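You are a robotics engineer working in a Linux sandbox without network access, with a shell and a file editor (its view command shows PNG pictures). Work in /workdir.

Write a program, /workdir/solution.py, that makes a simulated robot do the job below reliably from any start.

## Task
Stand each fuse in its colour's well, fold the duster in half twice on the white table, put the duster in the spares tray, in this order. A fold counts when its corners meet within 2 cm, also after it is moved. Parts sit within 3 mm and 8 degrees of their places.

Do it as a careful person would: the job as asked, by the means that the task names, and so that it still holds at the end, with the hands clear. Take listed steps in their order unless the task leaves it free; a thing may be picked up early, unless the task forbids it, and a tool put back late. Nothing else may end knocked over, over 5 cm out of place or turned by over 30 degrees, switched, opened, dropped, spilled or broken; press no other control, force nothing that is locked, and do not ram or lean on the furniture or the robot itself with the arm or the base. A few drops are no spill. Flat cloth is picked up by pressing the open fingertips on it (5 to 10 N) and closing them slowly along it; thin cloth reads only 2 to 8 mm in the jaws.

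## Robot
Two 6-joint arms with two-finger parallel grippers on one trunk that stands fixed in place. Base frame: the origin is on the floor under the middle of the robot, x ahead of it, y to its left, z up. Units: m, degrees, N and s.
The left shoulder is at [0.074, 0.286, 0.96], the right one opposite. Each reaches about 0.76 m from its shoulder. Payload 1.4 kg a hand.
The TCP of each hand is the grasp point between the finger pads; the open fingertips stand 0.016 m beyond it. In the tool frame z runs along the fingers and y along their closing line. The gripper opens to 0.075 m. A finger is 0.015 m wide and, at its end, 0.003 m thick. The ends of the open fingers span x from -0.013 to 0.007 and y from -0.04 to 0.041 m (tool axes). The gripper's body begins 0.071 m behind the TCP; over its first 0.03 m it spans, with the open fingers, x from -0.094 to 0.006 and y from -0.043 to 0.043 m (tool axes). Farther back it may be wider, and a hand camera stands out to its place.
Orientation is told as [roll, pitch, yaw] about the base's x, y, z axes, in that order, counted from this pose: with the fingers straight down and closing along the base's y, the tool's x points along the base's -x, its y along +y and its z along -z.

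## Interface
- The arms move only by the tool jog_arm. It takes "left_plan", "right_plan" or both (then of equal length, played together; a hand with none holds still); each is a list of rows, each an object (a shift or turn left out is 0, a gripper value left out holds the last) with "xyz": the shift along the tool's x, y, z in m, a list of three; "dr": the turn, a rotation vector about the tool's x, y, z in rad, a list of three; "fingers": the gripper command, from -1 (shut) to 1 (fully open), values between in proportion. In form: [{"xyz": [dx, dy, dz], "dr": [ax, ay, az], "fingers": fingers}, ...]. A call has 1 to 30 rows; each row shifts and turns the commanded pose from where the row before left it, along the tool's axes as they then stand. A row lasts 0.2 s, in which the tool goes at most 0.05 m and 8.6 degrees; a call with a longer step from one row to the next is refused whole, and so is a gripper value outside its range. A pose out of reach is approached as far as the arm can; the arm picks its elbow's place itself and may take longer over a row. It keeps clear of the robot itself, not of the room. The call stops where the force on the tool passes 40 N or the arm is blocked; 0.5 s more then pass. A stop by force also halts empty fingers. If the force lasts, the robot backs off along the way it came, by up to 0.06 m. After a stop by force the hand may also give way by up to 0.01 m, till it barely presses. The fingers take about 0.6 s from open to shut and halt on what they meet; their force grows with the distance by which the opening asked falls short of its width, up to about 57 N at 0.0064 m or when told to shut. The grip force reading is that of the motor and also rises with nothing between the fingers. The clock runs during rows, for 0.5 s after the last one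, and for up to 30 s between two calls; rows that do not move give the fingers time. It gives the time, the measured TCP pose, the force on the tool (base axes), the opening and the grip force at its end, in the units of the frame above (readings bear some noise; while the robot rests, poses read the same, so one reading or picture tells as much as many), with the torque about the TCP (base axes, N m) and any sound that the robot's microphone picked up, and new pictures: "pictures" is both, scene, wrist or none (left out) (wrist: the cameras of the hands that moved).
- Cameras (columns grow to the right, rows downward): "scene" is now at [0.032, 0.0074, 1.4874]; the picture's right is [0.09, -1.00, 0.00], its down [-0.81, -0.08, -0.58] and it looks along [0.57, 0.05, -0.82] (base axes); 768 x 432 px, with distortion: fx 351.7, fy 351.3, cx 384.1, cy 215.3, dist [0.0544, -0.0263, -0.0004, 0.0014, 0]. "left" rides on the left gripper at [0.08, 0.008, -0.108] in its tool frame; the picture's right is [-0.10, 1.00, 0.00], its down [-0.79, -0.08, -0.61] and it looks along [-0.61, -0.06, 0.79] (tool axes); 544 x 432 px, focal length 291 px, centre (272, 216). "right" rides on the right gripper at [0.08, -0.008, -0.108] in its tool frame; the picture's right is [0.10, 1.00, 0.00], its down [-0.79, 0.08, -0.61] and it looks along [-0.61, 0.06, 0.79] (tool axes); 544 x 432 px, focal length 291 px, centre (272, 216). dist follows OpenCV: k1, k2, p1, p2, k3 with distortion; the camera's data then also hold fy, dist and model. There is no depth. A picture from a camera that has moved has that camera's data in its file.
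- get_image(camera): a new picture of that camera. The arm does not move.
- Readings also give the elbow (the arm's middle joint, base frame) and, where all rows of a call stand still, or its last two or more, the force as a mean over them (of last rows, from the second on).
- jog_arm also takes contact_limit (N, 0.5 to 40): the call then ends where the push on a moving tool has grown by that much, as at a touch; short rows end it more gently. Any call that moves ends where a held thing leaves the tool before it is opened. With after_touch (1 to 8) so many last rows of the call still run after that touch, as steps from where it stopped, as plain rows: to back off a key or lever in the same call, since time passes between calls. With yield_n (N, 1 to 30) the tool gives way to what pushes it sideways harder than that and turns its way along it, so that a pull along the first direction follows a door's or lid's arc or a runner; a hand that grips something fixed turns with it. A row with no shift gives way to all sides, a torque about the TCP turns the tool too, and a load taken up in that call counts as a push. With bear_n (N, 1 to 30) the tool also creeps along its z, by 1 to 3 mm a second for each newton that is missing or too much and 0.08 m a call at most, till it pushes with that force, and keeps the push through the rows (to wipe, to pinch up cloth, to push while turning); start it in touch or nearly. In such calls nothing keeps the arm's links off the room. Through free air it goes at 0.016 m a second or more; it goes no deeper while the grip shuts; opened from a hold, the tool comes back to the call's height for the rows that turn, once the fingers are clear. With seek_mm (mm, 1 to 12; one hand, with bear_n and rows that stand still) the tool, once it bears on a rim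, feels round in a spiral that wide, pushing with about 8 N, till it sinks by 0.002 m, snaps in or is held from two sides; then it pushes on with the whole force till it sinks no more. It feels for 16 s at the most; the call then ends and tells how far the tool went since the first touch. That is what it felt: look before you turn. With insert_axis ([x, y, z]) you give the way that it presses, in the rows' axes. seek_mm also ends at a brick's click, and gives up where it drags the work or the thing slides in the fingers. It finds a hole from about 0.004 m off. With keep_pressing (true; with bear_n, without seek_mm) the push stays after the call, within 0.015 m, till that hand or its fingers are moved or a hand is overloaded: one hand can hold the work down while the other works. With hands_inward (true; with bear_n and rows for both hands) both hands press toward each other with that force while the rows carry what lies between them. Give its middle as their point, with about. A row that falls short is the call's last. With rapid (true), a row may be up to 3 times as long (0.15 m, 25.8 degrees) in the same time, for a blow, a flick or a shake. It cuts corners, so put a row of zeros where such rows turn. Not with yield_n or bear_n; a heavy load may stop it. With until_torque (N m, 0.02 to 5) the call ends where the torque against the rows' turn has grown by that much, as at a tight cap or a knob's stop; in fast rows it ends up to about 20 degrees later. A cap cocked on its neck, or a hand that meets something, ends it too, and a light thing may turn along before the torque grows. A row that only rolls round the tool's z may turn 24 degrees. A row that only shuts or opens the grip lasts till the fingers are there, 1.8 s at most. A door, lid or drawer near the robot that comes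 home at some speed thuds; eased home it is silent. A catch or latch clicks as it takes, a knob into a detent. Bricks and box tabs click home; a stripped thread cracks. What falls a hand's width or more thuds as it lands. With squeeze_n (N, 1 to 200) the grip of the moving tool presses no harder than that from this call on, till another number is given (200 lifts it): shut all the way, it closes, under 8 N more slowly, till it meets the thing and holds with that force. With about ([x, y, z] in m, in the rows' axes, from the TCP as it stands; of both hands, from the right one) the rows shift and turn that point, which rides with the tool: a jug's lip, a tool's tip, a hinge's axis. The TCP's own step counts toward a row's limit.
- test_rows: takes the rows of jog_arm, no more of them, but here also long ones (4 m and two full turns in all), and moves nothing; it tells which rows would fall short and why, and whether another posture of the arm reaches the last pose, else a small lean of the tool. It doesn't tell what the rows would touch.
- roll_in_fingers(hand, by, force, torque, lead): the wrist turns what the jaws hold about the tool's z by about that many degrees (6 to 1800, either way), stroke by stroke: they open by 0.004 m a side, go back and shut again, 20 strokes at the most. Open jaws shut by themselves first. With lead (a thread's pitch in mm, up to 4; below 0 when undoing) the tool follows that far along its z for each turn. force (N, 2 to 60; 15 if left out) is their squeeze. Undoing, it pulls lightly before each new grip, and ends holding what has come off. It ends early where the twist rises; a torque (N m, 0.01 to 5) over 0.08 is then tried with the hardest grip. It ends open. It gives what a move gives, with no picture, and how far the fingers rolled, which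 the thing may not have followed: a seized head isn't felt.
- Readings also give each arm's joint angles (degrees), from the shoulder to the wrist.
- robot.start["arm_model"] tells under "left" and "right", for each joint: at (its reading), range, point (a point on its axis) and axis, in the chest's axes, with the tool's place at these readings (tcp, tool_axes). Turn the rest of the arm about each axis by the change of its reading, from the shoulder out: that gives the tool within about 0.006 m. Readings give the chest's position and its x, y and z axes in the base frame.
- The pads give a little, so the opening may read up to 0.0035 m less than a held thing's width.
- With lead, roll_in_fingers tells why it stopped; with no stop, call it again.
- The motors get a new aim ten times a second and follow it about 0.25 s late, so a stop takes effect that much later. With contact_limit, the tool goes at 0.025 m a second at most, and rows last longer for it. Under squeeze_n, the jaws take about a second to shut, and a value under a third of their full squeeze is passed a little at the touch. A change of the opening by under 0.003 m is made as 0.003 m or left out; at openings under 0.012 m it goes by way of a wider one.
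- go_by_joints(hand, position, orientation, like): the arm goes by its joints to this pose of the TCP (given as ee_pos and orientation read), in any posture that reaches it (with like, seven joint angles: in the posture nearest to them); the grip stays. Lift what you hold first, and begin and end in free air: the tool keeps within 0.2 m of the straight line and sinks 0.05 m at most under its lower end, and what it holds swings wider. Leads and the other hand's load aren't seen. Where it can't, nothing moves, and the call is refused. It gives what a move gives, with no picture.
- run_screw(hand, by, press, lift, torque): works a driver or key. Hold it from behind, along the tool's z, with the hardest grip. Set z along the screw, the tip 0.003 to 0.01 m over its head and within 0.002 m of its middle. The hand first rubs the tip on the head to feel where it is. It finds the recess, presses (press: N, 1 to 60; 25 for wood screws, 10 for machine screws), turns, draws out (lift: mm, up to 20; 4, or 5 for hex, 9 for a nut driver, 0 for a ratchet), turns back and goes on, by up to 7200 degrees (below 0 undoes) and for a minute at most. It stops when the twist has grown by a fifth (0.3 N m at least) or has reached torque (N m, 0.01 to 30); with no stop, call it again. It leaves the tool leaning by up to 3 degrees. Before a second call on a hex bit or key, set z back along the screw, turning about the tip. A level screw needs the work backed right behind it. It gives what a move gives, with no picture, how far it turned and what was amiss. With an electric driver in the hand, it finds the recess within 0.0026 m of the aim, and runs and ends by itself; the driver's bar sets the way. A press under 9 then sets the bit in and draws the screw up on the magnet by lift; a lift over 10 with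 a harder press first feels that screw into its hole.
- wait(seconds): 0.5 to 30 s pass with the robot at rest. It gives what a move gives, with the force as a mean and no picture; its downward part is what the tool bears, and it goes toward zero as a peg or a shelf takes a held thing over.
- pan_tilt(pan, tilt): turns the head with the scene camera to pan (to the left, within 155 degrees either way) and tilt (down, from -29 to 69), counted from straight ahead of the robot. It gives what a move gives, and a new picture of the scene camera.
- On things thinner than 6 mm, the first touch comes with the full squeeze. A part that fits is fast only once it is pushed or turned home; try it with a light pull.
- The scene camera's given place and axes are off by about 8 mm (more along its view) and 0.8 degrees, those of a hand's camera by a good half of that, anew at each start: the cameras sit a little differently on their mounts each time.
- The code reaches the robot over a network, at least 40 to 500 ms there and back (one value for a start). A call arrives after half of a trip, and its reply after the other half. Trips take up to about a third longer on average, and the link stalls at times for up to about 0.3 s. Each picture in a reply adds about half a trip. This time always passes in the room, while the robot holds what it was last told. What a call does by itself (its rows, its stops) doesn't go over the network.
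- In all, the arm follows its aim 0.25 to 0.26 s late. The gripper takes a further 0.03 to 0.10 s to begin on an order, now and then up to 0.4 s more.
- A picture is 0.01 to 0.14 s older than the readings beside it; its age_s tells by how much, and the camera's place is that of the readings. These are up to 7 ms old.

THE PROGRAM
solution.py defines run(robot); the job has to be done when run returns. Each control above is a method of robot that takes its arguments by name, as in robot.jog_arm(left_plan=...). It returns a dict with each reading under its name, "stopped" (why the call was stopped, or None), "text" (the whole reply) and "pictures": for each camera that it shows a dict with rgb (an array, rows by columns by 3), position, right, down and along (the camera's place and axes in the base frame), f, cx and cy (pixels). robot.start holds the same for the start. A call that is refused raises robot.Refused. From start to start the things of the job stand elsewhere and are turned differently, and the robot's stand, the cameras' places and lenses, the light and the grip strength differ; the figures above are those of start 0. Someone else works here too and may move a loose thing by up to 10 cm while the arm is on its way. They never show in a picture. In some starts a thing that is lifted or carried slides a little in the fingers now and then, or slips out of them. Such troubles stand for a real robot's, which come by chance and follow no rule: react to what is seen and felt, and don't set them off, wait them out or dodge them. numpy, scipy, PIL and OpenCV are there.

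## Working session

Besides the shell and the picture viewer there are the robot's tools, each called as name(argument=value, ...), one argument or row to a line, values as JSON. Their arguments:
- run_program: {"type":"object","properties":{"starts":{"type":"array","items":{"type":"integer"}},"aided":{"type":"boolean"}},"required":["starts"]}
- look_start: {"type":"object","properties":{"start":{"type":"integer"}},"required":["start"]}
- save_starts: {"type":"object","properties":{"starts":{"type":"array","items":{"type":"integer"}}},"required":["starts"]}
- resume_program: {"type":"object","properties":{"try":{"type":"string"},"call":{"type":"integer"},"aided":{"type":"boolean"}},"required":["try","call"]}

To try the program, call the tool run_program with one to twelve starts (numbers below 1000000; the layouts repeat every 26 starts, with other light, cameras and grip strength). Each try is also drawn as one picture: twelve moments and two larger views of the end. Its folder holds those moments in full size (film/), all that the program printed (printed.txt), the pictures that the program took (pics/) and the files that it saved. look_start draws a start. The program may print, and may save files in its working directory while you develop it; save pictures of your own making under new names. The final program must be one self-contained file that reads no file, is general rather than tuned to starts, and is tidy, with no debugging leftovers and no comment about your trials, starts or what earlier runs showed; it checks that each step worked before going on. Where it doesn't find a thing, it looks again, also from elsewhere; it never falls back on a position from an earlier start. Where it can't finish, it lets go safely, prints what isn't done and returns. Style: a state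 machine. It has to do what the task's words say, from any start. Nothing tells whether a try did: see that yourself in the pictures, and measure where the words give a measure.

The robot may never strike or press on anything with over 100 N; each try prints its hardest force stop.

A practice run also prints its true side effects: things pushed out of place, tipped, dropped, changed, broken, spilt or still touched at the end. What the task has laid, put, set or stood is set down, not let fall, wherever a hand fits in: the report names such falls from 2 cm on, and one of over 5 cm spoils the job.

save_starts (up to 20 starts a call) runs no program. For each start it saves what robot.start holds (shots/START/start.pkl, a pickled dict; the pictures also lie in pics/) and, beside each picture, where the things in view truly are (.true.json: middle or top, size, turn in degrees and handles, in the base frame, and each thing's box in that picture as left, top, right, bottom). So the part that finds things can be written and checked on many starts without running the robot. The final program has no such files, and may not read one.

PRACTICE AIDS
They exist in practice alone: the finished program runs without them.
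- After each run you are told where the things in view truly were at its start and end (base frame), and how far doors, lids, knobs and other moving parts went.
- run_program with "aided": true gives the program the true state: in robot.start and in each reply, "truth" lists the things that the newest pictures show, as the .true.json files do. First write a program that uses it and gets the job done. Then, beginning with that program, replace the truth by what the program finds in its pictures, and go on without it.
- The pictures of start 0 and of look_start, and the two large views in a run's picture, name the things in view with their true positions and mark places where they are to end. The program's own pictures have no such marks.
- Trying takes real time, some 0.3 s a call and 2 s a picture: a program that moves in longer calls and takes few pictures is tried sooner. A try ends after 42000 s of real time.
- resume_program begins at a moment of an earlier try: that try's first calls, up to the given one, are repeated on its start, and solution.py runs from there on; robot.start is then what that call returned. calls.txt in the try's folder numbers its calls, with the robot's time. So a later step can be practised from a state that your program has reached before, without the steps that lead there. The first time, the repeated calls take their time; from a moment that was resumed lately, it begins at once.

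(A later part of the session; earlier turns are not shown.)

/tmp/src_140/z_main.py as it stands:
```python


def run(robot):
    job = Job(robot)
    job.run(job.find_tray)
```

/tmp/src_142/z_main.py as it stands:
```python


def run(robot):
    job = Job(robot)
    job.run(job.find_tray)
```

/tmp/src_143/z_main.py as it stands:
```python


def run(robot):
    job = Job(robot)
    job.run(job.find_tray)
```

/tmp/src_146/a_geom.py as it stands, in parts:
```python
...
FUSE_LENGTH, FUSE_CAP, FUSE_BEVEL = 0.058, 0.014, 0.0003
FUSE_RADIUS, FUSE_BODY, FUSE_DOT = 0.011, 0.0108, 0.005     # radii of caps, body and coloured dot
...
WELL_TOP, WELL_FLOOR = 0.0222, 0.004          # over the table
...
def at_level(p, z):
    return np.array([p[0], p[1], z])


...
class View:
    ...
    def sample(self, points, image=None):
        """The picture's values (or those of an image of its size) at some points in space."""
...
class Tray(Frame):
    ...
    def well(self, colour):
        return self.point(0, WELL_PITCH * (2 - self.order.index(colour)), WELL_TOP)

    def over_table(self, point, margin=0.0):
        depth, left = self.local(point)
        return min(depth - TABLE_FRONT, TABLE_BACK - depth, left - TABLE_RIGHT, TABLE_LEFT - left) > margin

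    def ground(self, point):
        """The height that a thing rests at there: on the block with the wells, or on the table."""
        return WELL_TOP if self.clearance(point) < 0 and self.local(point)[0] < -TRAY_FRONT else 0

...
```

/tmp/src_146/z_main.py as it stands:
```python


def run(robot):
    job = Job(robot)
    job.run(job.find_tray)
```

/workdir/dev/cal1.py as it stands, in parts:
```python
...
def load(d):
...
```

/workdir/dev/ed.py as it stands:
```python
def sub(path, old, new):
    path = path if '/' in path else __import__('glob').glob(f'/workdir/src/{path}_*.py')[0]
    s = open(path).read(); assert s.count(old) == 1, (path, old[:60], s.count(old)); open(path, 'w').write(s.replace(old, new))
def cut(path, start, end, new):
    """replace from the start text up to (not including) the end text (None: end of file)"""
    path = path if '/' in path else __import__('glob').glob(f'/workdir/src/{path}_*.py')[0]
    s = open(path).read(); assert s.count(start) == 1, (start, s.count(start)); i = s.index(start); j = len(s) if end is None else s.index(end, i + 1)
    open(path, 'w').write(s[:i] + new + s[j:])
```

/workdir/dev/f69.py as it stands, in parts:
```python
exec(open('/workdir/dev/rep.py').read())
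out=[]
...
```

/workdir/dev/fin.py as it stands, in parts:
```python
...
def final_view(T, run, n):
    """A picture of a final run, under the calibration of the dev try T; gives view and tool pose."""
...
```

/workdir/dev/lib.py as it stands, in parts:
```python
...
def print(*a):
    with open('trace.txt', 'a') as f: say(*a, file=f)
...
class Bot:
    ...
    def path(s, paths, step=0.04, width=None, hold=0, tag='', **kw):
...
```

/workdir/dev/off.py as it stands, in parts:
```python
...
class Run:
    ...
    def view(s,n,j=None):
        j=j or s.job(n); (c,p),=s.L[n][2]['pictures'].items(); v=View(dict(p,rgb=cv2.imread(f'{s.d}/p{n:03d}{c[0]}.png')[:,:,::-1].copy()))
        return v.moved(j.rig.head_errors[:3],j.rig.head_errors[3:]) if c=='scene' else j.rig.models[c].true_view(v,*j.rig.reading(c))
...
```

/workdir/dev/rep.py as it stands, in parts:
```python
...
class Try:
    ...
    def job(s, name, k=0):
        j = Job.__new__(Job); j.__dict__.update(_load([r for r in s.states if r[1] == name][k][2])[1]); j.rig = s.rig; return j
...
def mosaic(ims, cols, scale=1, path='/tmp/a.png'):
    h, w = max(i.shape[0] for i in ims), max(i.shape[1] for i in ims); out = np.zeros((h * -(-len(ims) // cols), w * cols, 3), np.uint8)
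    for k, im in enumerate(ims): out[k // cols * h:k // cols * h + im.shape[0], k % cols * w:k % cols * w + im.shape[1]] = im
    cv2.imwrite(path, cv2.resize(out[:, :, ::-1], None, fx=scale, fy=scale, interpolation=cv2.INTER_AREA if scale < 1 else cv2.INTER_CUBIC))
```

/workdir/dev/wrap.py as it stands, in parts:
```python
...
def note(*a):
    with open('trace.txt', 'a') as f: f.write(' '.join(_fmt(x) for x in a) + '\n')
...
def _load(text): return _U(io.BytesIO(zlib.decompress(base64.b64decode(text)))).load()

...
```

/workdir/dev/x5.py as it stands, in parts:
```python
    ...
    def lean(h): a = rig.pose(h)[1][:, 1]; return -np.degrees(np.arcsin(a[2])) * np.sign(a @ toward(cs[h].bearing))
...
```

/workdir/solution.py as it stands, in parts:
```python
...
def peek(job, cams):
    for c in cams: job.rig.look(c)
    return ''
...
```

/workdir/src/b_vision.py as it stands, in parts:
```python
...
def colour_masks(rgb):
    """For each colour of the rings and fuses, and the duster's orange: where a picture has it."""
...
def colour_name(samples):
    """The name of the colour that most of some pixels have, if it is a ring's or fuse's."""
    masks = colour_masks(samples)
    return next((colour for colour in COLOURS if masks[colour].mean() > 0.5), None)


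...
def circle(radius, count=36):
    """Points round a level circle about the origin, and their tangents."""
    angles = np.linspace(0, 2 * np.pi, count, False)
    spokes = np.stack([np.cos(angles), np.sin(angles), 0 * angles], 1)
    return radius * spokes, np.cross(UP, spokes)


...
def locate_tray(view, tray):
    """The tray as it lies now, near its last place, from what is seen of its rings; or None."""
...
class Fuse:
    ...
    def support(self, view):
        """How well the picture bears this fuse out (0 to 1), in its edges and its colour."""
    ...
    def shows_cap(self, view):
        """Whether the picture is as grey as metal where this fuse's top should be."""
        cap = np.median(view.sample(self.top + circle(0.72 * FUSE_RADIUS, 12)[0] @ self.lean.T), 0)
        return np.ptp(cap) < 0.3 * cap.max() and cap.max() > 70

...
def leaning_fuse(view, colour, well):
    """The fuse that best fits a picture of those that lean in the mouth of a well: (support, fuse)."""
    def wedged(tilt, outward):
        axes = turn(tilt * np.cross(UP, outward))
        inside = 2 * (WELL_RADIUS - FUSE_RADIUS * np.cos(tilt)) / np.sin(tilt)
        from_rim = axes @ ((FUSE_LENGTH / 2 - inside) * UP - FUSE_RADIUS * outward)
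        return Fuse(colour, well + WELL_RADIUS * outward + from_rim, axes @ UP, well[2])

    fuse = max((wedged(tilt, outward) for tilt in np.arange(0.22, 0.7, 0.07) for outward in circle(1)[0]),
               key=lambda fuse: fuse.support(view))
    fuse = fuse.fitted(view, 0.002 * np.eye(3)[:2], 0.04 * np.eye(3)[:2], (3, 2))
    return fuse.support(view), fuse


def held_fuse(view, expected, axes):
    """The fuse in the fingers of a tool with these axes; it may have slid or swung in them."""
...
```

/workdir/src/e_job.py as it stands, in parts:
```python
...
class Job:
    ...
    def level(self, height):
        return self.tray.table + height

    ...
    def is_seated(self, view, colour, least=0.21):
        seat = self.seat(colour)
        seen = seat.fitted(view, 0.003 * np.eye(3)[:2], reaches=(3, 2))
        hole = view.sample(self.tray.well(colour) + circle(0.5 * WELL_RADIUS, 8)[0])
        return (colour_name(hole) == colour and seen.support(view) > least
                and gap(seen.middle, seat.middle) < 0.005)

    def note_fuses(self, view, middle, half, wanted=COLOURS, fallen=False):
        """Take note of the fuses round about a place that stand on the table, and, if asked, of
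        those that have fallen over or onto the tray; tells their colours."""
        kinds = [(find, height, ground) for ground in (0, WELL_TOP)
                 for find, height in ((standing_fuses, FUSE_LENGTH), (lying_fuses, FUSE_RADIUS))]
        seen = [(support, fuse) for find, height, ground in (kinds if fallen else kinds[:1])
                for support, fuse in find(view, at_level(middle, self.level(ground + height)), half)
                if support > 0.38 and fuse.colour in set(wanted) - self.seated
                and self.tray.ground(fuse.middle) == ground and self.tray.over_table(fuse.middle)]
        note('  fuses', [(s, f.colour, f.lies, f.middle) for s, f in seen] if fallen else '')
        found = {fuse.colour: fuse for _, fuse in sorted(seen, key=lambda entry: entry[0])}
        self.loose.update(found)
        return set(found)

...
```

```bash
cd /workdir && python - <<'EOF'
import pickle,numpy as np
o=pickle.load(open('/tmp/o1.pkl','rb'))+pickle.load(open('/tmp/o2.pkl','rb'))
for cam in('scene','right'):
    a=np.array([(r[7],r[8]) for r in o if r[3]==cam and r[5] and r[6]]); print(cam,len(a),np.percentile(a[:,0],[50,95,99,100]).round(2),np.percentile(a[:,1],[0,1,5,50]))
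w=[r for r in o if r[3]=='right' and r[10]>15]
print(len(w),len([r for r in o if r[3]=='right']))
for r in sorted(w,key=lambda r:-r[9])[:10]: print(r[:7],round(r[9],2),round(r[10]),r[11])
EOF
```

```text
scene 729 [0.1  0.14 0.15 0.17] [120.  128.4 137.  162.5]
right 152 [0.03 0.24 0.33 0.37] [ 41.     51.765 133.275 188.25 ]
620 946
('120', 1367, 33, 'right', 'yellow', False, False) 0.69 38 False
('128', 2074, 48, 'right', 'green', False, False) 0.66 34 False
('99', 1267, 33, 'right', 'white', False, False) 0.65 34 True
('128', 2036, 33, 'right', 'red', False, False) 0.65 38 False
('120', 1354, 101, 'right', 'green', False, False) 0.64 36 False
('128', 2036, 33, 'right', 'yellow', False, False) 0.64 38 False
('116', 1277, 48, 'right', 'yellow', False, False) 0.63 37 False
('120', 1372, 54, 'right', 'green', False, False) 0.62 34 False
('116', 1293, 33, 'right', 'white', False, False) 0.62 32 True
('120', 1373, 47, 'right', 'yellow', False, False) 0.6 32 False
```

```bash
cd /workdir && cat > /tmp/e2.py <<'EOF'
from ed import *
sub('b', """    return fuse.support(view), fuse


def held_fuse""", """    dot = view.sample(fuse.top + circle(0.4 * FUSE_DOT, 8)[0] @ fuse.lean.T)
    plain = fuse.axis[2] < 0.965 and fuse.shows_cap(view) and colour_name(dot) == colour
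    return plain * 0.85 * fuse.support(view), fuse


def held_fuse""")
EOF
PYTHONPATH=dev python /tmp/e2.py
cat > dev/f70.py <<'EOF'
exec(open('/workdir/dev/fin.py').read())
o=pickle.load(open('/tmp/o1.pkl','rb'))+pickle.load(open('/tmp/o2.pkl','rb'))
w=[r for r in o if r[3]=='right' and r[10]>15 and r[11] and r[9]>0.35]; print(len(w))
T=None; res=[]
for r in w:
    if T is None or (T.run,T.start)!=r[:2]: T=Try(*r[:2])
    nx=[s for s in T.states if int(s[0])>=r[2]][0]; tray=_load(nx[2])[1]['tray']
    res.append((round(leaning_fuse(T.view(r[2]),r[4],tray.well(r[4]))[0],2),r[:6]))
print(sorted(res)[::-1][:5])
T=Try(147,1711); J=T.job('aim_fuse',-1); out=[]
for f in sorted(glob.glob('/workdir/runs/146_start1711/pics/*.png')):
    n=int(os.path.basename(f)[:3])
    if not 75<=n<=272 or ('right' in f and n<217): continue
    v,_=final_view(T,146,n)
    if 'scene' in f: J.tray=locate_tray(v,J.tray) or J.tray
    s,fu=leaning_fuse(v,'green',J.tray.well('green')); out.append(f"{n}{f[-9]} {s:.2f} {np.degrees(np.arccos(fu.axis[2])):.0f}")
print(out)
EOF
timeout 200 python dev/f70.py
```

```text
80
[(np.float64(0.51), ('128', 2065, 86, 'right', 'green', True)), (np.float64(0.49), ('99', 1261, 74, 'right', 'green', True)), (np.float64(0.47), ('128', 2024, 127, 'right', 'red', True)), (np.float64(0.46), ('120', 1354, 160, 'right', 'green', True)), (np.float64(0.46), ('116', 1291, 98, 'right', 'blue', True))]
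['93s 0.46 28', '134s 0.47 28', '175s 0.44 28', '215s 0.43 28', '217r 0.24 32', '219r 0.00 38', '221r -0.00 12', '224r 0.45 31', '226r 0.61 26', '228r 0.00 13', '230r 0.42 33', '232r 0.00 13', '233s 0.00 36', '235s 0.48 28', '237r 0.00 24', '239r 0.00 37', '241r 0.00 37', '243r 0.00 22', '245r 0.00 38', '248r 0.62 28', '250r 0.00 13', '252r 0.00 12', '253s 0.00 17', '255s 0.00 28', '257r 0.00 25', '259r -0.00 13', '261r 0.44 30', '263r 0.58 27', '265r 0.51 20', '267r 0.00 13', '270r 0.49 29', '272r 0.00 13']
```

```bash
cd /workdir && cat > /tmp/e3.py <<'EOF'
from ed import *
sub('e', """        return (colour_name(hole) == colour and seen.support(view) > least
""", """        return (colour_name(hole) == colour and seen.support(view) > least and seen.shows_cap(view)
""")
cut('e', "        those that have fallen over or onto the tray; tells", "        note('  fuses'", '''        those that have fallen over, onto the tray or askew into their wells; tells their colours."""
        wanted = set(wanted) - self.seated
        kinds = [(find, height, ground) for ground in (0, WELL_TOP)
                 for find, height in ((standing_fuses, FUSE_LENGTH), (lying_fuses, FUSE_RADIUS))]
        seen = [(support, fuse) for find, height, ground in (kinds if fallen else kinds[:1])
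                for support, fuse in find(view, at_level(middle, self.level(ground + height)), half)
                if self.tray.ground(fuse.middle) == ground and self.tray.over_table(fuse.middle)]
        seen += [leaning_fuse(view, colour, self.tray.well(colour)) for colour in wanted if fallen]
        seen = [(support, fuse) for support, fuse in seen if support > 0.38 and fuse.colour in wanted]
''')
sub('e', "[(s, f.colour, f.lies, f.middle) for s, f in seen]", "[(s, f.colour, f.axis, f.middle) for s, f in seen]")
EOF
PYTHONPATH=dev python /tmp/e3.py && python dev/build.py resume=147_start1711:survey_fuses start=survey_fuses stop=choose_places; grep -n "RESUME" dev/wrap.py | cut -c1-220
```

```text
resume runs/147_start1711 call 30 survey_fuses
2175 lines
56:    call, blob = RESUME[min(RESUME, key=lambda t: abs(t - robot.start['clock']))] if RESUME else (0, '')
61:    if RESUME:
```

resume_program(
  try="146_start1711",
  call=75,
  aided=true,
)

```text
start 1711: the program ran to its end; ended at 262 s after 83 calls; force stops 0; side effects: none; picture: runs/148_start1711/film.png
truly, at the start (base frame, m): green spare fuse middle [0.276, -0.317, 0.769], turned -78.0 degrees; red spare fuse middle [0.289, -0.129, 0.769], turned -100.0 degrees; blue spare fuse middle [0.366, -0.522, 0.769], turned -104.0 degrees; yellow spare fuse middle [0.236, -0.159, 0.769], turned -85.0 degrees; white spare fuse middle [0.256, -0.412, 0.769], turned -71.0 degrees; duster middle [0.447, 0.17, 0.762], its own corners [[0.39, 0.258, 0.741], [0.367, 0.13, 0.768], [0.424, 0.069, 0.741], [0.558, 0.284, 0.741]], 29% lying open; white table top [0.497, -0.039, 0.74], turned -85.0 degrees; spares tray top [0.519, -0.338, 0.744], turned -85.0 degrees; spares tray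 middle [0.488, -0.341, 0.755], turned -85.0 degrees
truly, at the end (base frame, m): green spare fuse middle [0.352, -0.25, 0.773], turned -152.0 degrees; red spare fuse middle [0.357, -0.301, 0.773], turned -130.0 degrees; blue spare fuse middle [0.362, -0.351, 0.773], turned -105.0 degrees; yellow spare fuse middle [0.365, -0.403, 0.773], turned -155.0 degrees; white spare fuse middle [0.369, -0.454, 0.773], turned -132.0 degrees; duster middle [0.447, 0.17, 0.762], its own corners [[0.39, 0.258, 0.741], [0.367, 0.13, 0.768], [0.424, 0.069, 0.741], [0.558, 0.284, 0.741]], 29% lying open; white table top [0.497, -0.039, 0.74], turned -85.0 degrees; spares tray top [0.519, -0.338, 0.744], turned -85.0 degrees; spares tray middle [0.488, -0.341, 0.755], turned -85.0 degrees
Not done: fold the duster twice; put the duster in the tray
```

```bash
cd /workdir; R=$(ls runs | tail -1); grep -v "arrive\|pic \|fuses $" runs/$R/trace.txt | cut -c1-170 | head -60
```

```text
#30 t=122 survey_fuses
survey {'blue'} {white: [0.2365 -0.4088 0.7767], yellow: [0.2261 -0.1575 0.7767], red: [0.2799 -0.1303 0.7767]}
#31 t=122 search_fuses
  fuses ()
  fuses ()
  fuses ()
  fuses ((0.5112, green, [0.4992 -0.0025 0.8665], [0.3516 -0.2516 0.7917]))
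#39 t=134 choose_fuse
#39 t=134 approach_fuse
  fuses ((0.6236, green, [0.4751 0.0472 0.8787], [0.3488 -0.2507 0.7921]))
fuse green [0.3488 -0.2507 0.7921] moved 0.002924
#41 t=138 grasp_fuse
grasped [-0.0051 0.0012 -0.0206] 0.0215
#45 t=146 carry_fuse
#46 t=148 aim_fuse
in hand 0.5069 [-0.0016 0.0002 0] [0.1406 0.0854 -0.0064]
tray moved 0.001522
#47 t=148 insert_fuse
  lowered [-0.1162 1.0661 -1.3981] (-0.9, -0.5, 0.6)
#53 t=158 withdraw
#55 t=161 survey_fuses
survey {'blue', 'green'} {white: [0.2365 -0.4087 0.7767], yellow: [0.2261 -0.1575 0.7767], red: [0.2799 -0.1302 0.7767]}
#57 t=164 choose_fuse
#57 t=164 approach_fuse
fuse white [0.2395 -0.4135 0.7767] moved 0.005589
#59 t=169 grasp_fuse
grasped [-0.0046 0.0005 -0.0191] 0.0209
#63 t=176 carry_fuse
#64 t=179 aim_fuse
in hand 0.4335 [0.002 -0.0001 0.0001] [0.0881 -0.0866 -0]
tray moved 0.004128
#65 t=179 insert_fuse
  lowered [0.391 0.6953 0.2517] (-0.4, 1, 2)
#73 t=193 withdraw
#75 t=195 survey_fuses
survey {'white', 'blue', 'green'} {yellow: [0.2263 -0.1575 0.7767], red: [0.2798 -0.1301 0.7767]}
#77 t=197 choose_fuse
#77 t=197 approach_fuse
fuse red [0.2763 -0.1297 0.7767] moved 0.003523
#79 t=202 grasp_fuse
grasped [-0.0059 -0.0005 -0.0172] 0.0212
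#83 t=209 carry_fuse
#84 t=215 aim_fuse
in hand 0.5659 [-0.0011 0.0003 0.0001] [0.0085 -0.0725 0]
tray moved 0.001282
#85 t=215 insert_fuse
  lowered [0.9523 1.1194 -1.0709] (-0.8, -0.3, 0.6)
#90 t=223 withdraw
#92 t=226 survey_fuses
survey {'red', 'white', 'blue', 'green'} {yellow: [0.2258 -0.1574 0.7767]}
#94 t=228 choose_fuse
#94 t=228 approach_fuse
fuse yellow [0.2221 -0.1591 0.7767] moved 0.004106
#96 t=232 grasp_fuse
grasped [-0.0011 -0.0029 -0.0227] 0.0212
#100 t=240 carry_fuse
#102 t=247 aim_fuse
in hand 0.6988 [-0.0006 -0.0006 0] [0.0974 -0.0493 0.0216]
tray moved 0.002827
#103 t=247 insert_fuse
```

```bash
cd /workdir && python dev/build.py final && awk 'length>110' solution.py | wc -l && grep -c "note(\|peek(" solution.py; python -m pyflakes solution.py 2>/dev/null | head; cp solution.py /tmp/solution_149.py; rm -rf /tmp/src_149; cp -r src /tmp/src_149
```

```text
2038 lines
0
0
```

run_program(
  starts=[1714,1715,1716,1717,1718,1719,1720,1721,1722,1723,1724,1725],
)

```text
start 1714: the program ran to its end; ended at 537 s after 269 calls; force stops 0; side effects: none; picture: runs/149_start1714/film.png
truly, at the start (base frame, m): green spare fuse middle [0.336, -0.287, 0.769], turned -56.0 degrees; red spare fuse middle [0.423, -0.072, 0.769], turned -63.0 degrees; blue spare fuse middle [0.425, -0.457, 0.769], turned -111.0 degrees; yellow spare fuse middle [0.32, -0.238, 0.769], turned -75.0 degrees; white spare fuse middle [0.369, -0.385, 0.769], turned -67.0 degrees; duster middle [0.444, 0.236, 0.762], its own corners [[0.374, 0.314, 0.741], [0.372, 0.184, 0.768], [0.439, 0.132, 0.741], [0.535, 0.367, 0.741]], 29% lying open; white table top [0.529, 0.039, 0.74], turned -76.0 degrees; spares tray top [0.6, -0.253, 0.744], turned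 -76.0 degrees; spares tray middle [0.57, -0.261, 0.755], turned -76.0 degrees
truly, at the end (base frame, m): green spare fuse middle [0.421, -0.194, 0.773], turned -16.0 degrees; red spare fuse middle [0.433, -0.243, 0.773], turned -63.0 degrees; blue spare fuse middle [0.447, -0.293, 0.773], turned -110.0 degrees; yellow spare fuse middle [0.459, -0.342, 0.773], turned -75.0 degrees; white spare fuse middle [0.472, -0.392, 0.773], turned -69.0 degrees; duster middle [0.6, -0.264, 0.748], its own corners [[0.512, -0.175, 0.746], [0.508, -0.177, 0.747], [0.511, -0.182, 0.75], [0.512, -0.178, 0.745]], 26% lying open; white table top [0.529, 0.039, 0.74], turned -76.0 degrees; spares tray top [0.6, -0.253, 0.744], turned -76.0 degrees; spares tray middle [0.57, -0.261, 0.755], turned -76.0 degrees
The job is done.

start 1715: the program ran to its end; ended at 448 s after 251 calls; force stops 0; side effects: none; picture: runs/149_start1715/film.png
truly, at the start (base frame, m): green spare fuse middle [0.304, -0.293, 0.769], turned -62.0 degrees; red spare fuse middle [0.294, -0.14, 0.769], turned -75.0 degrees; blue spare fuse middle [0.301, -0.429, 0.769], turned -63.0 degrees; yellow spare fuse middle [0.299, -0.229, 0.769], turned -84.0 degrees; white spare fuse middle [0.286, -0.374, 0.769], turned -77.0 degrees; duster middle [0.443, 0.202, 0.762], its own corners [[0.381, 0.286, 0.741], [0.365, 0.157, 0.768], [0.426, 0.099, 0.741], [0.547, 0.323, 0.741]], 29% lying open; white table top [0.506, -0.004, 0.74], turned -82.0 degrees; spares tray top [0.547, -0.301, 0.744], turned -82.0 degrees; spares tray middle [0.516, -0.305, 0.755], turned -82.0 degrees
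truly, at the end (base frame, m): green spare fuse middle [0.375, -0.223, 0.773], turned -64.0 degrees; red spare fuse middle [0.382, -0.273, 0.773], turned -85.0 degrees; blue spare fuse middle [0.39, -0.324, 0.773], turned -23.0 degrees; yellow spare fuse middle [0.397, -0.375, 0.773], turned -95.0 degrees; white spare fuse middle [0.405, -0.426, 0.773], turned -118.0 degrees; duster middle [0.545, -0.308, 0.749], its own corners [[0.45, -0.229, 0.747], [0.454, -0.229, 0.748], [0.451, -0.234, 0.75], [0.451, -0.229, 0.745]], 25% lying open; white table top [0.506, -0.004, 0.74], turned -82.0 degrees; spares tray top [0.547, -0.301, 0.744], turned -82.0 degrees; spares tray middle [0.516, -0.305, 0.755], turned -82.0 degrees
The job is done.

start 1716: the program ran to its end; ended at 520 s after 288 calls; force stops 0; side effects: none; picture: runs/149_start1716/film.png
truly, at the start (base frame, m): green spare fuse middle [0.397, -0.263, 0.769], turned -96.0 degrees; red spare fuse middle [0.496, -0.064, 0.769], turned -45.0 degrees; blue spare fuse middle [0.402, -0.377, 0.769], turned -85.0 degrees; yellow spare fuse middle [0.382, -0.162, 0.769], turned -106.0 degrees; white spare fuse middle [0.405, -0.336, 0.769], turned -78.0 degrees; duster middle [0.502, 0.25, 0.762], its own corners [[0.434, 0.33, 0.741], [0.428, 0.2, 0.768], [0.493, 0.147, 0.741], [0.597, 0.379, 0.741]], 29% lying open; white table top [0.581, 0.05, 0.74], turned -77.0 degrees; spares tray top [0.642, -0.243, 0.744], turned -77.0 degrees; spares tray middle [0.612, -0.25, 0.755], turned -77.0 degrees
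truly, at the end (base frame, m): green spare fuse middle [0.465, -0.178, 0.773], turned -96.0 degrees; red spare fuse middle [0.477, -0.228, 0.773], turned -5.0 degrees; blue spare fuse middle [0.488, -0.277, 0.773], turned -84.0 degrees; yellow spare fuse middle [0.499, -0.328, 0.773], turned -106.0 degrees; white spare fuse middle [0.511, -0.377, 0.773], turned -130.0 degrees; duster middle [0.641, -0.256, 0.749], its own corners [[0.571, -0.163, 0.747], [0.563, -0.16, 0.747], [0.561, -0.16, 0.75], [0.572, -0.157, 0.745]], 26% lying open; white table top [0.581, 0.05, 0.74], turned -77.0 degrees; spares tray top [0.642, -0.243, 0.744], turned -77.0 degrees; spares tray middle [0.612, -0.25, 0.755], turned -77.0 degrees
The job is done.

start 1717: the program ran to its end; ended at 606 s after 356 calls; force stops 0; side effects: none; picture: runs/149_start1717/film.png
truly, at the start (base frame, m): green spare fuse middle [0.307, -0.33, 0.769], turned -76.0 degrees; red spare fuse middle [0.301, -0.127, 0.769], turned -52.0 degrees; blue spare fuse middle [0.342, -0.467, 0.769], turned -68.0 degrees; yellow spare fuse middle [0.305, -0.232, 0.769], turned -93.0 degrees; white spare fuse middle [0.323, -0.42, 0.769], turned -92.0 degrees; duster middle [0.469, 0.184, 0.762], its own corners [[0.407, 0.269, 0.741], [0.392, 0.14, 0.768], [0.453, 0.082, 0.741], [0.573, 0.306, 0.741]], 29% lying open; white table top [0.533, -0.02, 0.74], turned -81.0 degrees; spares tray top [0.574, -0.318, 0.744], turned -81.0 degrees; spares tray middle [0.544, -0.322, 0.755], turned -81.0 degrees
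truly, at the end (base frame, m): green spare fuse middle [0.403, -0.24, 0.773], turned -76.0 degrees; red spare fuse middle [0.41, -0.291, 0.773], turned -51.0 degrees; blue spare fuse middle [0.418, -0.341, 0.773], turned -28.0 degrees; yellow spare fuse middle [0.426, -0.392, 0.773], turned -90.0 degrees; white spare fuse middle [0.433, -0.442, 0.773], turned -92.0 degrees; duster middle [0.571, -0.329, 0.749], its own corners [[0.491, -0.235, 0.747], [0.492, -0.238, 0.748], [0.492, -0.239, 0.755], [0.491, -0.239, 0.745]], 25% lying open; white table top [0.533, -0.02, 0.74], turned -81.0 degrees; spares tray top [0.574, -0.318, 0.744], turned -81.0 degrees; spares tray middle [0.544, -0.322, 0.755], turned -81.0 degrees
The job is done.

start 1718: the program ran to its end; ended at 543 s after 295 calls; force stops 0; side effects: none; picture: runs/149_start1718/film.png
truly, at the start (base frame, m): green spare fuse middle [0.388, -0.235, 0.769], turned -63.0 degrees; red spare fuse middle [0.471, -0.045, 0.769], turned -35.0 degrees; yellow spare fuse middle [0.379, -0.176, 0.769], turned -88.0 degrees; white spare fuse middle [0.423, -0.347, 0.769], turned -59.0 degrees; duster middle [0.492, 0.272, 0.762], its own corners [[0.421, 0.349, 0.741], [0.42, 0.219, 0.768], [0.487, 0.169, 0.741], [0.581, 0.404, 0.741]], 29% lying open; white table top [0.579, 0.076, 0.74], turned -75.0 degrees; spares tray top [0.653, -0.215, 0.744], turned -75.0 degrees; spares tray middle [0.623, -0.223, 0.755], turned -75.0 degrees
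truly, at the end (base frame, m): green spare fuse middle [0.473, -0.157, 0.773], turned -64.0 degrees; red spare fuse middle [0.487, -0.207, 0.773], turned -35.0 degrees; blue spare fuse middle [0.5, -0.256, 0.773], turned -92.0 degrees; yellow spare fuse middle [0.513, -0.305, 0.773], turned -89.0 degrees; white spare fuse middle [0.526, -0.355, 0.773], turned -60.0 degrees; duster middle [0.65, -0.228, 0.749], its own corners [[0.574, -0.132, 0.747], [0.577, -0.128, 0.747], [0.573, -0.135, 0.757], [0.572, -0.131, 0.745]], 25% lying open; white table top [0.579, 0.076, 0.74], turned -75.0 degrees; spares tray top [0.653, -0.215, 0.744], turned -75.0 degrees; spares tray middle [0.623, -0.223, 0.755], turned -75.0 degrees
The job is done.

start 1719: the program ran to its end; ended at 496 s after 271 calls; force stops 0; side effects: none; picture: runs/149_start1719/film.png
truly, at the start (base frame, m): green spare fuse middle [0.298, -0.284, 0.769], turned -94.0 degrees; red spare fuse middle [0.269, -0.168, 0.769], turned -86.0 degrees; blue spare fuse middle [0.311, -0.423, 0.769], turned -100.0 degrees; yellow spare fuse middle [0.285, -0.218, 0.769], turned -92.0 degrees; white spare fuse middle [0.3, -0.333, 0.769], turned -75.0 degrees; duster middle [0.479, 0.199, 0.762], its own corners [[0.423, 0.288, 0.741], [0.398, 0.16, 0.768], [0.455, 0.098, 0.741], [0.592, 0.312, 0.741]], 29% lying open; white table top [0.527, -0.01, 0.74], turned -86.0 degrees; spares tray top [0.545, -0.31, 0.744], turned -86.0 degrees; spares tray middle [0.514, -0.312, 0.755], turned -86.0 degrees
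truly, at the end (base frame, m): green spare fuse middle [0.38, -0.22, 0.773], turned -135.0 degrees; red spare fuse middle [0.383, -0.27, 0.773], turned -126.0 degrees; blue spare fuse middle [0.387, -0.321, 0.773], turned -100.0 degrees; yellow spare fuse middle [0.391, -0.372, 0.773], turned -60.0 degrees; white spare fuse middle [0.395, -0.424, 0.773], turned -75.0 degrees; duster middle [0.542, -0.307, 0.749], its own corners [[0.446, -0.227, 0.747], [0.453, -0.224, 0.747], [0.45, -0.225, 0.749], [0.445, -0.227, 0.745]], 26% lying open; white table top [0.527, -0.01, 0.74], turned -86.0 degrees; spares tray top [0.545, -0.31, 0.744], turned -86.0 degrees; spares tray middle [0.514, -0.312, 0.755], turned -86.0 degrees
The job is done.

start 1720: the program ran to its end; ended at 518 s after 262 calls; force stops 0; side effects: none; picture: runs/149_start1720/film.png
truly, at the start (base frame, m): green spare fuse middle [0.323, -0.283, 0.769], turned -110.0 degrees; red spare fuse middle [0.284, -0.19, 0.769], turned -66.0 degrees; blue spare fuse middle [0.373, -0.461, 0.769], turned -56.0 degrees; yellow spare fuse middle [0.292, -0.111, 0.769], turned -104.0 degrees; white spare fuse middle [0.33, -0.337, 0.769], turned -80.0 degrees; duster middle [0.428, 0.215, 0.762], its own corners [[0.36, 0.296, 0.741], [0.353, 0.166, 0.768], [0.418, 0.112, 0.741], [0.524, 0.343, 0.741]], 29% lying open; white table top [0.504, 0.014, 0.74], turned -78.0 degrees; spares tray top [0.563, -0.28, 0.744], turned -78.0 degrees; spares tray middle [0.532, -0.286, 0.755], turned -78.0 degrees
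truly, at the end (base frame, m): green spare fuse middle [0.387, -0.213, 0.773], turned -151.0 degrees; red spare fuse middle [0.397, -0.263, 0.773], turned -86.0 degrees; blue spare fuse middle [0.408, -0.313, 0.773], turned -56.0 degrees; yellow spare fuse middle [0.418, -0.363, 0.773], turned -104.0 degrees; white spare fuse middle [0.429, -0.413, 0.773], turned -80.0 degrees; duster middle [0.561, -0.291, 0.748], its own corners [[0.469, -0.209, 0.746], [0.47, -0.21, 0.747], [0.468, -0.211, 0.749], [0.468, -0.211, 0.745]], 25% lying open; white table top [0.504, 0.014, 0.74], turned -78.0 degrees; spares tray top [0.563, -0.28, 0.744], turned -78.0 degrees; spares tray middle [0.532, -0.286, 0.755], turned -78.0 degrees
The job is done.

start 1721: the program ran to its end; ended at 686 s after 328 calls; force stops 0; side effects: none; picture: runs/149_start1721/film.png
truly, at the start (base frame, m): green spare fuse middle [0.278, -0.343, 0.769], turned -86.0 degrees; red spare fuse middle [0.401, -0.155, 0.769], turned -119.0 degrees; blue spare fuse middle [0.302, -0.462, 0.769], turned -82.0 degrees; yellow spare fuse middle [0.286, -0.249, 0.769], turned -69.0 degrees; white spare fuse middle [0.277, -0.414, 0.769], turned -82.0 degrees; duster middle [0.454, 0.16, 0.762], its own corners [[0.396, 0.248, 0.741], [0.374, 0.119, 0.768], [0.433, 0.059, 0.741], [0.563, 0.277, 0.741]], 29% lying open; white table top [0.508, -0.048, 0.74], turned -84.0 degrees; spares tray top [0.534, -0.346, 0.744], turned -84.0 degrees; spares tray middle [0.503, -0.35, 0.755], turned -84.0 degrees
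truly, at the end (base frame, m): green spare fuse middle [0.366, -0.261, 0.773], turned -115.0 degrees; red spare fuse middle [0.371, -0.312, 0.773], turned -119.0 degrees; blue spare fuse middle [0.378, -0.363, 0.773], turned -52.0 degrees; yellow spare fuse middle [0.382, -0.414, 0.773], turned -89.0 degrees; white spare fuse middle [0.387, -0.464, 0.773], turned -113.0 degrees; duster middle [0.525, -0.35, 0.748], its own corners [[0.437, -0.262, 0.746], [0.435, -0.265, 0.747], [0.434, -0.268, 0.754], [0.436, -0.264, 0.745]], 26% lying open; white table top [0.508, -0.048, 0.74], turned -84.0 degrees; spares tray top [0.534, -0.346, 0.744], turned -84.0 degrees; spares tray middle [0.503, -0.35, 0.755], turned -84.0 degrees
The job is done.

start 1722: the program ran to its end; ended at 584 s after 275 calls; force stops 0; side effects: none; picture: runs/149_start1722/film.png
truly, at the start (base frame, m): green spare fuse middle [0.244, -0.33, 0.769], turned -75.0 degrees; red spare fuse middle [0.279, -0.18, 0.769], turned -113.0 degrees; blue spare fuse middle [0.249, -0.452, 0.769], turned -67.0 degrees; yellow spare fuse middle [0.251, -0.22, 0.769], turned -80.0 degrees; white spare fuse middle [0.25, -0.405, 0.769], turned -85.0 degrees; duster middle [0.451, 0.155, 0.762], its own corners [[0.396, 0.244, 0.741], [0.37, 0.117, 0.768], [0.426, 0.054, 0.741], [0.565, 0.267, 0.741]], 29% lying open; white table top [0.497, -0.055, 0.74], turned -86.0 degrees; spares tray top [0.511, -0.355, 0.744], turned -86.0 degrees; spares tray middle [0.48, -0.357, 0.755], turned -86.0 degrees
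truly, at the end (base frame, m): green spare fuse middle [0.348, -0.262, 0.773], turned -146.0 degrees; red spare fuse middle [0.35, -0.314, 0.773], turned -134.0 degrees; blue spare fuse middle [0.354, -0.365, 0.773], turned -126.0 degrees; yellow spare fuse middle [0.356, -0.416, 0.773], turned -130.0 degrees; white spare fuse middle [0.361, -0.467, 0.773], turned -147.0 degrees; duster middle [0.508, -0.359, 0.749], its own corners [[0.412, -0.281, 0.747], [0.413, -0.28, 0.748], [0.41, -0.281, 0.75], [0.414, -0.28, 0.745]], 26% lying open; white table top [0.497, -0.055, 0.74], turned -86.0 degrees; spares tray top [0.511, -0.355, 0.744], turned -86.0 degrees; spares tray middle [0.48, -0.357, 0.755], turned -86.0 degrees
The job is done.

start 1723: the program ran to its end; ended at 531 s after 286 calls; force stops 0; side effects: none; picture: runs/149_start1723/film.png
truly, at the start (base frame, m): green spare fuse middle [0.346, -0.268, 0.769], turned -77.0 degrees; red spare fuse middle [0.345, -0.072, 0.769], turned -89.0 degrees; blue spare fuse middle [0.474, -0.442, 0.769], turned -98.0 degrees; yellow spare fuse middle [0.299, -0.18, 0.769], turned -73.0 degrees; white spare fuse middle [0.337, -0.315, 0.769], turned -67.0 degrees; duster middle [0.425, 0.256, 0.762], its own corners [[0.354, 0.333, 0.741], [0.354, 0.203, 0.768], [0.421, 0.153, 0.741], [0.514, 0.389, 0.741]], 29% lying open; white table top [0.513, 0.06, 0.74], turned -75.0 degrees; spares tray top [0.589, -0.23, 0.744], turned -75.0 degrees; spares tray middle [0.559, -0.238, 0.755], turned -75.0 degrees
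truly, at the end (base frame, m): green spare fuse middle [0.409, -0.172, 0.773], turned -108.0 degrees; red spare fuse middle [0.422, -0.223, 0.773], turned -89.0 degrees; blue spare fuse middle [0.437, -0.272, 0.773], turned -98.0 degrees; yellow spare fuse middle [0.45, -0.321, 0.773], turned -83.0 degrees; white spare fuse middle [0.464, -0.371, 0.773], turned -68.0 degrees; duster middle [0.584, -0.244, 0.749], its own corners [[0.492, -0.159, 0.746], [0.493, -0.163, 0.748], [0.494, -0.165, 0.753], [0.492, -0.166, 0.745]], 25% lying open; white table top [0.513, 0.06, 0.74], turned -75.0 degrees; spares tray top [0.589, -0.23, 0.744], turned -75.0 degrees; spares tray middle [0.559, -0.238, 0.755], turned -75.0 degrees
The job is done.

start 1724: the program ran to its end; ended at 545 s after 274 calls; force stops 0; side effects: none; picture: runs/149_start1724/film.png
truly, at the start (base frame, m): green spare fuse middle [0.317, -0.218, 0.769], turned -60.0 degrees; red spare fuse middle [0.285, -0.092, 0.769], turned -85.0 degrees; blue spare fuse middle [0.364, -0.336, 0.769], turned -61.0 degrees; yellow spare fuse middle [0.292, -0.139, 0.769], turned -83.0 degrees; white spare fuse middle [0.337, -0.283, 0.769], turned -91.0 degrees; duster middle [0.402, 0.316, 0.762], its own corners [[0.329, 0.391, 0.741], [0.331, 0.261, 0.768], [0.4, 0.212, 0.741], [0.488, 0.45, 0.741]], 29% lying open; white table top [0.493, 0.121, 0.74], turned -74.0 degrees; spares tray top [0.575, -0.167, 0.744], turned -74.0 degrees; spares tray middle [0.545, -0.176, 0.755], turned -74.0 degrees
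truly, at the end (base frame, m): green spare fuse middle [0.394, -0.114, 0.773], turned -60.0 degrees; red spare fuse middle [0.409, -0.163, 0.773], turned -125.0 degrees; blue spare fuse middle [0.422, -0.213, 0.773], turned -62.0 degrees; yellow spare fuse middle [0.437, -0.261, 0.773], turned -73.0 degrees; white spare fuse middle [0.452, -0.311, 0.773], turned -91.0 degrees; duster middle [0.567, -0.171, 0.749], its own corners [[0.466, -0.1, 0.747], [0.465, -0.105, 0.747], [0.465, -0.107, 0.756], [0.467, -0.1, 0.745]], 25% lying open; white table top [0.493, 0.121, 0.74], turned -74.0 degrees; spares tray top [0.575, -0.167, 0.744], turned -74.0 degrees; spares tray middle [0.545, -0.176, 0.755], turned -74.0 degrees
The job is done.

start 1725: the program ran to its end; ended at 485 s after 251 calls; force stops 0; side effects: none; picture: runs/149_start1725/film.png
truly, at the start (base frame, m): green spare fuse middle [0.271, -0.331, 0.769], turned -81.0 degrees; red spare fuse middle [0.283, -0.128, 0.769], turned -116.0 degrees; blue spare fuse middle [0.303, -0.453, 0.769], turned -103.0 degrees; yellow spare fuse middle [0.26, -0.198, 0.769], turned -113.0 degrees; white spare fuse middle [0.3, -0.408, 0.769], turned -74.0 degrees; duster middle [0.437, 0.182, 0.762], its own corners [[0.376, 0.267, 0.741], [0.359, 0.138, 0.768], [0.42, 0.08, 0.741], [0.542, 0.303, 0.741]], 29% lying open; white table top [0.5, -0.024, 0.74], turned -82.0 degrees; spares tray top [0.538, -0.321, 0.744], turned -82.0 degrees; spares tray middle [0.507, -0.326, 0.755], turned -82.0 degrees
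truly, at the end (base frame, m): green spare fuse middle [0.367, -0.243, 0.773], turned -120.0 degrees; red spare fuse middle [0.375, -0.293, 0.773], turned -146.0 degrees; blue spare fuse middle [0.381, -0.344, 0.773], turned -103.0 degrees; yellow spare fuse middle [0.388, -0.394, 0.773], turned -163.0 degrees; white spare fuse middle [0.396, -0.445, 0.773], turned -124.0 degrees; duster middle [0.535, -0.325, 0.748], its own corners [[0.442, -0.244, 0.747], [0.444, -0.245, 0.748], [0.441, -0.248, 0.754], [0.442, -0.245, 0.745]], 26% lying open; white table top [0.5, -0.024, 0.74], turned -82.0 degrees; spares tray top [0.538, -0.321, 0.744], turned -82.0 degrees; spares tray middle [0.507, -0.326, 0.755], turned -82.0 degrees
The job is done.
```

```bash
cd /workdir && cmp solution.py /tmp/solution_149.py && python - <<'EOF'
import numpy as np, itertools
D={1714:([[.421,-.194],[.433,-.243],[.447,-.293],[.459,-.342],[.472,-.392]],[.6,-.253],[.529,.039],[[.512,-.175,.746],[.508,-.177,.747],[.511,-.182,.75],[.512,-.178,.745]],[.6,-.264]),
1715:([[.375,-.223],[.382,-.273],[.39,-.324],[.397,-.375],[.405,-.426]],[.547,-.301],[.506,-.004],[[.45,-.229,.747],[.454,-.229,.748],[.451,-.234,.75],[.451,-.229,.745]],[.545,-.308]),
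1716:([[.465,-.178],[.477,-.228],[.488,-.277],[.499,-.328],[.511,-.377]],[.642,-.243],[.581,.05],[[.571,-.163,.747],[.563,-.16,.747],[.561,-.16,.75],[.572,-.157,.745]],[.641,-.256]),
1717:([[.403,-.24],[.41,-.291],[.418,-.341],[.426,-.392],[.433,-.442]],[.574,-.318],[.533,-.02],[[.491,-.235,.747],[.492,-.238,.748],[.492,-.239,.755],[.491,-.239,.745]],[.571,-.329]),
1718:([[.473,-.157],[.487,-.207],[.5,-.256],[.513,-.305],[.526,-.355]],[.653,-.215],[.579,.076],[[.574,-.132,.747],[.577,-.128,.747],[.573,-.135,.757],[.572,-.131,.745]],[.65,-.228]),
1719:([[.38,-.22],[.383,-.27],[.387,-.321],[.391,-.372],[.395,-.424]],[.545,-.31],[.527,-.01],[[.446,-.227,.747],[.453,-.224,.747],[.45,-.225,.749],[.445,-.227,.745]],[.542,-.307]),
1720:([[.387,-.213],[.397,-.263],[.408,-.313],[.418,-.363],[.429,-.413]],[.563,-.28],[.504,.014],[[.469,-.209,.746],[.47,-.21,.747],[.468,-.211,.749],[.468,-.211,.745]],[.561,-.291]),
1721:([[.366,-.261],[.371,-.312],[.378,-.363],[.382,-.414],[.387,-.464]],[.534,-.346],[.508,-.048],[[.437,-.262,.746],[.435,-.265,.747],[.434,-.268,.754],[.436,-.264,.745]],[.525,-.35]),
1722:([[.348,-.262],[.35,-.314],[.354,-.365],[.356,-.416],[.361,-.467]],[.511,-.355],[.497,-.055],[[.412,-.281,.747],[.413,-.28,.748],[.41,-.281,.75],[.414,-.28,.745]],[.508,-.359]),
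1723:([[.409,-.172],[.422,-.223],[.437,-.272],[.45,-.321],[.464,-.371]],[.589,-.23],[.513,.06],[[.492,-.159,.746],[.493,-.163,.748],[.494,-.165,.753],[.492,-.166,.745]],[.584,-.244]),
1724:([[.394,-.114],[.409,-.163],[.422,-.213],[.437,-.261],[.452,-.311]],[.575,-.167],[.493,.121],[[.466,-.1,.747],[.465,-.105,.747],[.465,-.107,.756],[.467,-.1,.745]],[.567,-.171]),
1725:([[.367,-.243],[.375,-.293],[.381,-.344],[.388,-.394],[.396,-.445]],[.538,-.321],[.5,-.024],[[.442,-.244,.747],[.444,-.245,.748],[.441,-.248,.754],[.442,-.245,.745]],[.535,-.325])}
for k,(f,tray,table,c,m) in D.items():
    l=np.subtract(table,tray); l/=np.linalg.norm(l); a=np.array([l[1],-l[0]])
    wells=np.array(tray)-0.158*a+np.outer([2,1,0,-1,-2],l)*0.051
    print(k,'fuse off',(1e3*np.linalg.norm(f-wells,axis=1).max()).round(1),'corners',round(1e3*max(np.linalg.norm(np.subtract(p,q)) for p,q in itertools.combinations(c,2)),1),'duster from bay middle',(1e3*np.array([np.subtract(m,tray)@a,np.subtract(m,tray)@l])).round())
EOF
ls runs/149_start1717/pics/*.png | tail -8 | xargs -n1 basename | tr '\n' ' '; echo
python - <<'EOF'
import ast,re
s=open('/workdir/solution.py').read(); t=ast.parse(s)
names=[n.name for n in ast.walk(t) if isinstance(n,(ast.FunctionDef,ast.ClassDef))]+[x.id for n in t.body if isinstance(n,ast.Assign) for g in n.targets for x in ast.walk(g) if isinstance(x,ast.Name)]
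print('unused',[n for n in names if len(re.findall(r'\b'+n+r'\b',s))<2])
print([l.strip()[:90] for l in s.splitlines() if re.search(r'open\(|truth|pickle|imwrite|print\(|trial|debug|TODO',l)])
EOF
```

```text
1714 fuse off 3.1 corners 8.1 duster from bay middle [ -3. -11.]
1715 fuse off 2.4 corners 7.1 duster from bay middle [-3. -7.]
1716 fuse off 3.5 corners 12.4 duster from bay middle [ -4. -13.]
1717 fuse off 2.5 corners 10.0 duster from bay middle [ -4. -10.]
1718 fuse off 2.6 corners 12.8 duster from bay middle [ -6. -12.]
1719 fuse off 3.2 corners 8.8 duster from bay middle [-3.  3.]
1720 fuse off 2.2 corners 4.0 duster from bay middle [ -4. -10.]
1721 fuse off 3.6 corners 10.4 duster from bay middle [-9. -3.]
1722 fuse off 4.1 corners 6.5 duster from bay middle [-3. -4.]
1723 fuse off 3.0 corners 9.4 duster from bay middle [ -8. -12.]
1724 fuse off 2.9 corners 13.2 duster from bay middle [-9. -2.]
1725 fuse off 3.4 corners 9.5 duster from bay middle [-3. -4.]
330_right.png 343_scene.png 345_right.png 347_left.png 367_scene.png 375_right.png 391_scene.png 398_scene.png 
unused []
["print('Stopped:', trouble)", "print('Not done: ' + '; '.join(to_do) if to_do else 'The job is done.')"]
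```

View /workdir/runs/149_start1717/film.png

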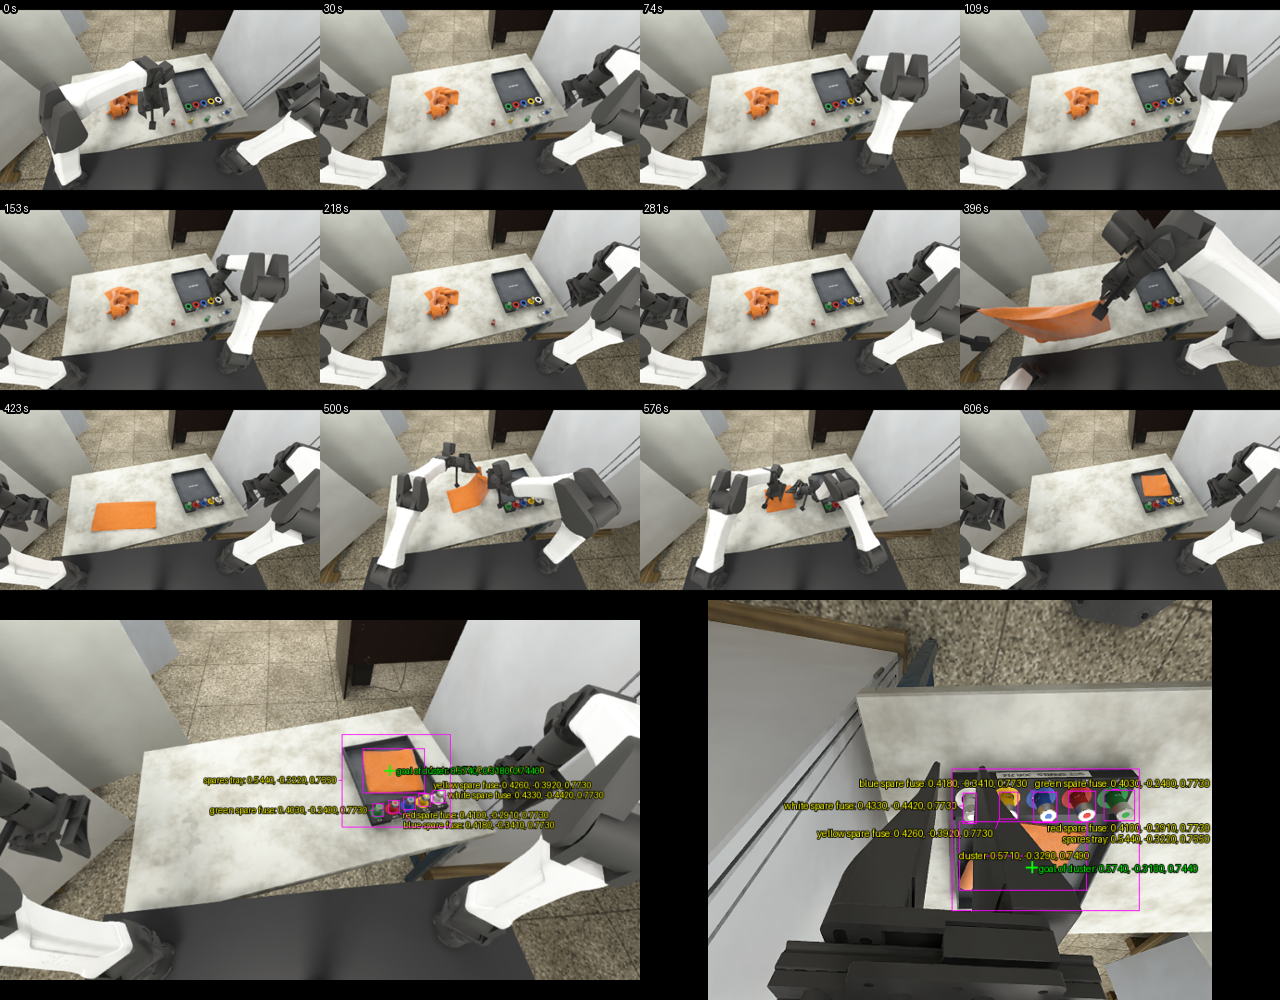

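```bash
cd /workdir && python - <<'EOF'
import glob,json,re
for f in (glob.glob('start0/pics/*.json')+glob.glob('shots/0/pics/*scene*.true.json')+glob.glob('shots/0/*scene*.true.json'))[:6]:
    s=open(f).read(); print(f,len(s),'goal' in s,'well' in s)
EOF
cat > dev/f71.py <<'EOF'
exec(open('/workdir/dev/rep.py').read())
ims=[]
for k in range(1714,1726):
    F=sorted(glob.glob(f'/workdir/runs/149_start{k}/pics/*.png')); print(k,''.join(f.split('_')[-1][0] for f in F))
    S=[f for f in F if 'scene' in f]; im=cv2.imread(S[-2])[:,:,::-1]
    m=colour_masks(im)['orange']&(im.max(2)>130)&(np.ptp(im,axis=2)>70); lab,n=ndimage.label(ndimage.binary_opening(m,iterations=2)); b=np.bincount(lab.ravel())[1:].argmax()+1
    r,c=ndimage.center_of_mass(lab==b); p=cv2.resize(cv2.getRectSubPix(im.copy(),(130,110),(c,r)),None,fx=2.6,fy=2.6,interpolation=cv2.INTER_CUBIC)
    cv2.putText(p,str(k),(4,16),0,0.55,(0,0,255),2); ims.append(p)
mosaic(ims,4)
EOF
python dev/f71.py
```

```text
start0/pics/000_left.json 198 False False
start0/pics/000_scene.json 275 False False
start0/pics/000_right.json 198 False False
shots/0/pics/000_scene.true.json 1425 False False
1714 lrsssrrrrrrrlllllsrrsrrsrrsrrsrrsslrsslrslrsslrlrrsrlsrss
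1715 lrsssrrrrrrrlllllsrrsrrsrrsrrsrrsslrsslrslrsslrlrrsrlsrss
1716 lrsssrrrrrrrlllllsrrrrsrrsrrrsrrrsrrsslrsslrslrsslrlrrsrlsrss
1717 lrsssrrrrrrrlllllsrrrrrrrrrrrrsrrsrrsrrsrrrsslrsslrslrlrsslrlrrsrlsrss
1718 lrsssrrrrrrrlllllsrrsrrrsrrrsrrsrrsslrsslrslrsslrlrrsrlsrss
1719 lrsssrrrrrrrlllllsrrsrrsrrsrrsrrsslrsslrslrlrsslrlrrsrlsrss
1720 lrsssrrrrrrrlllllsrrsrrsrrsrrsrrsslrsslrslrsslrlrrsrlsrss
1721 lrsssrrrrrrrlllllsrrsrrsrrsrrrsrrrsslrsslrslrlrsslrsssslrlrsslrlrrsrlsrss
1722 lrsssrrrrrrrlllllsrrsrrsrrsrrsrrsslrsslrslrsslrlrrsrlsrss
1723 lrsssrrrrrrrlllllsrrsrrsrrrsrrrsrrrsslrsslrslrsslrlrrsrlsrss
1724 lrsssrrrrrrrlllllsrrsrrsrrsrrsrrsslrsslrsslrsslrlrrsrlsrss
1725 lrsssrrrrrrrlllllsrrsrrsrrsrrsrrsslrsslrslrsslrlrrsrlsrss
```

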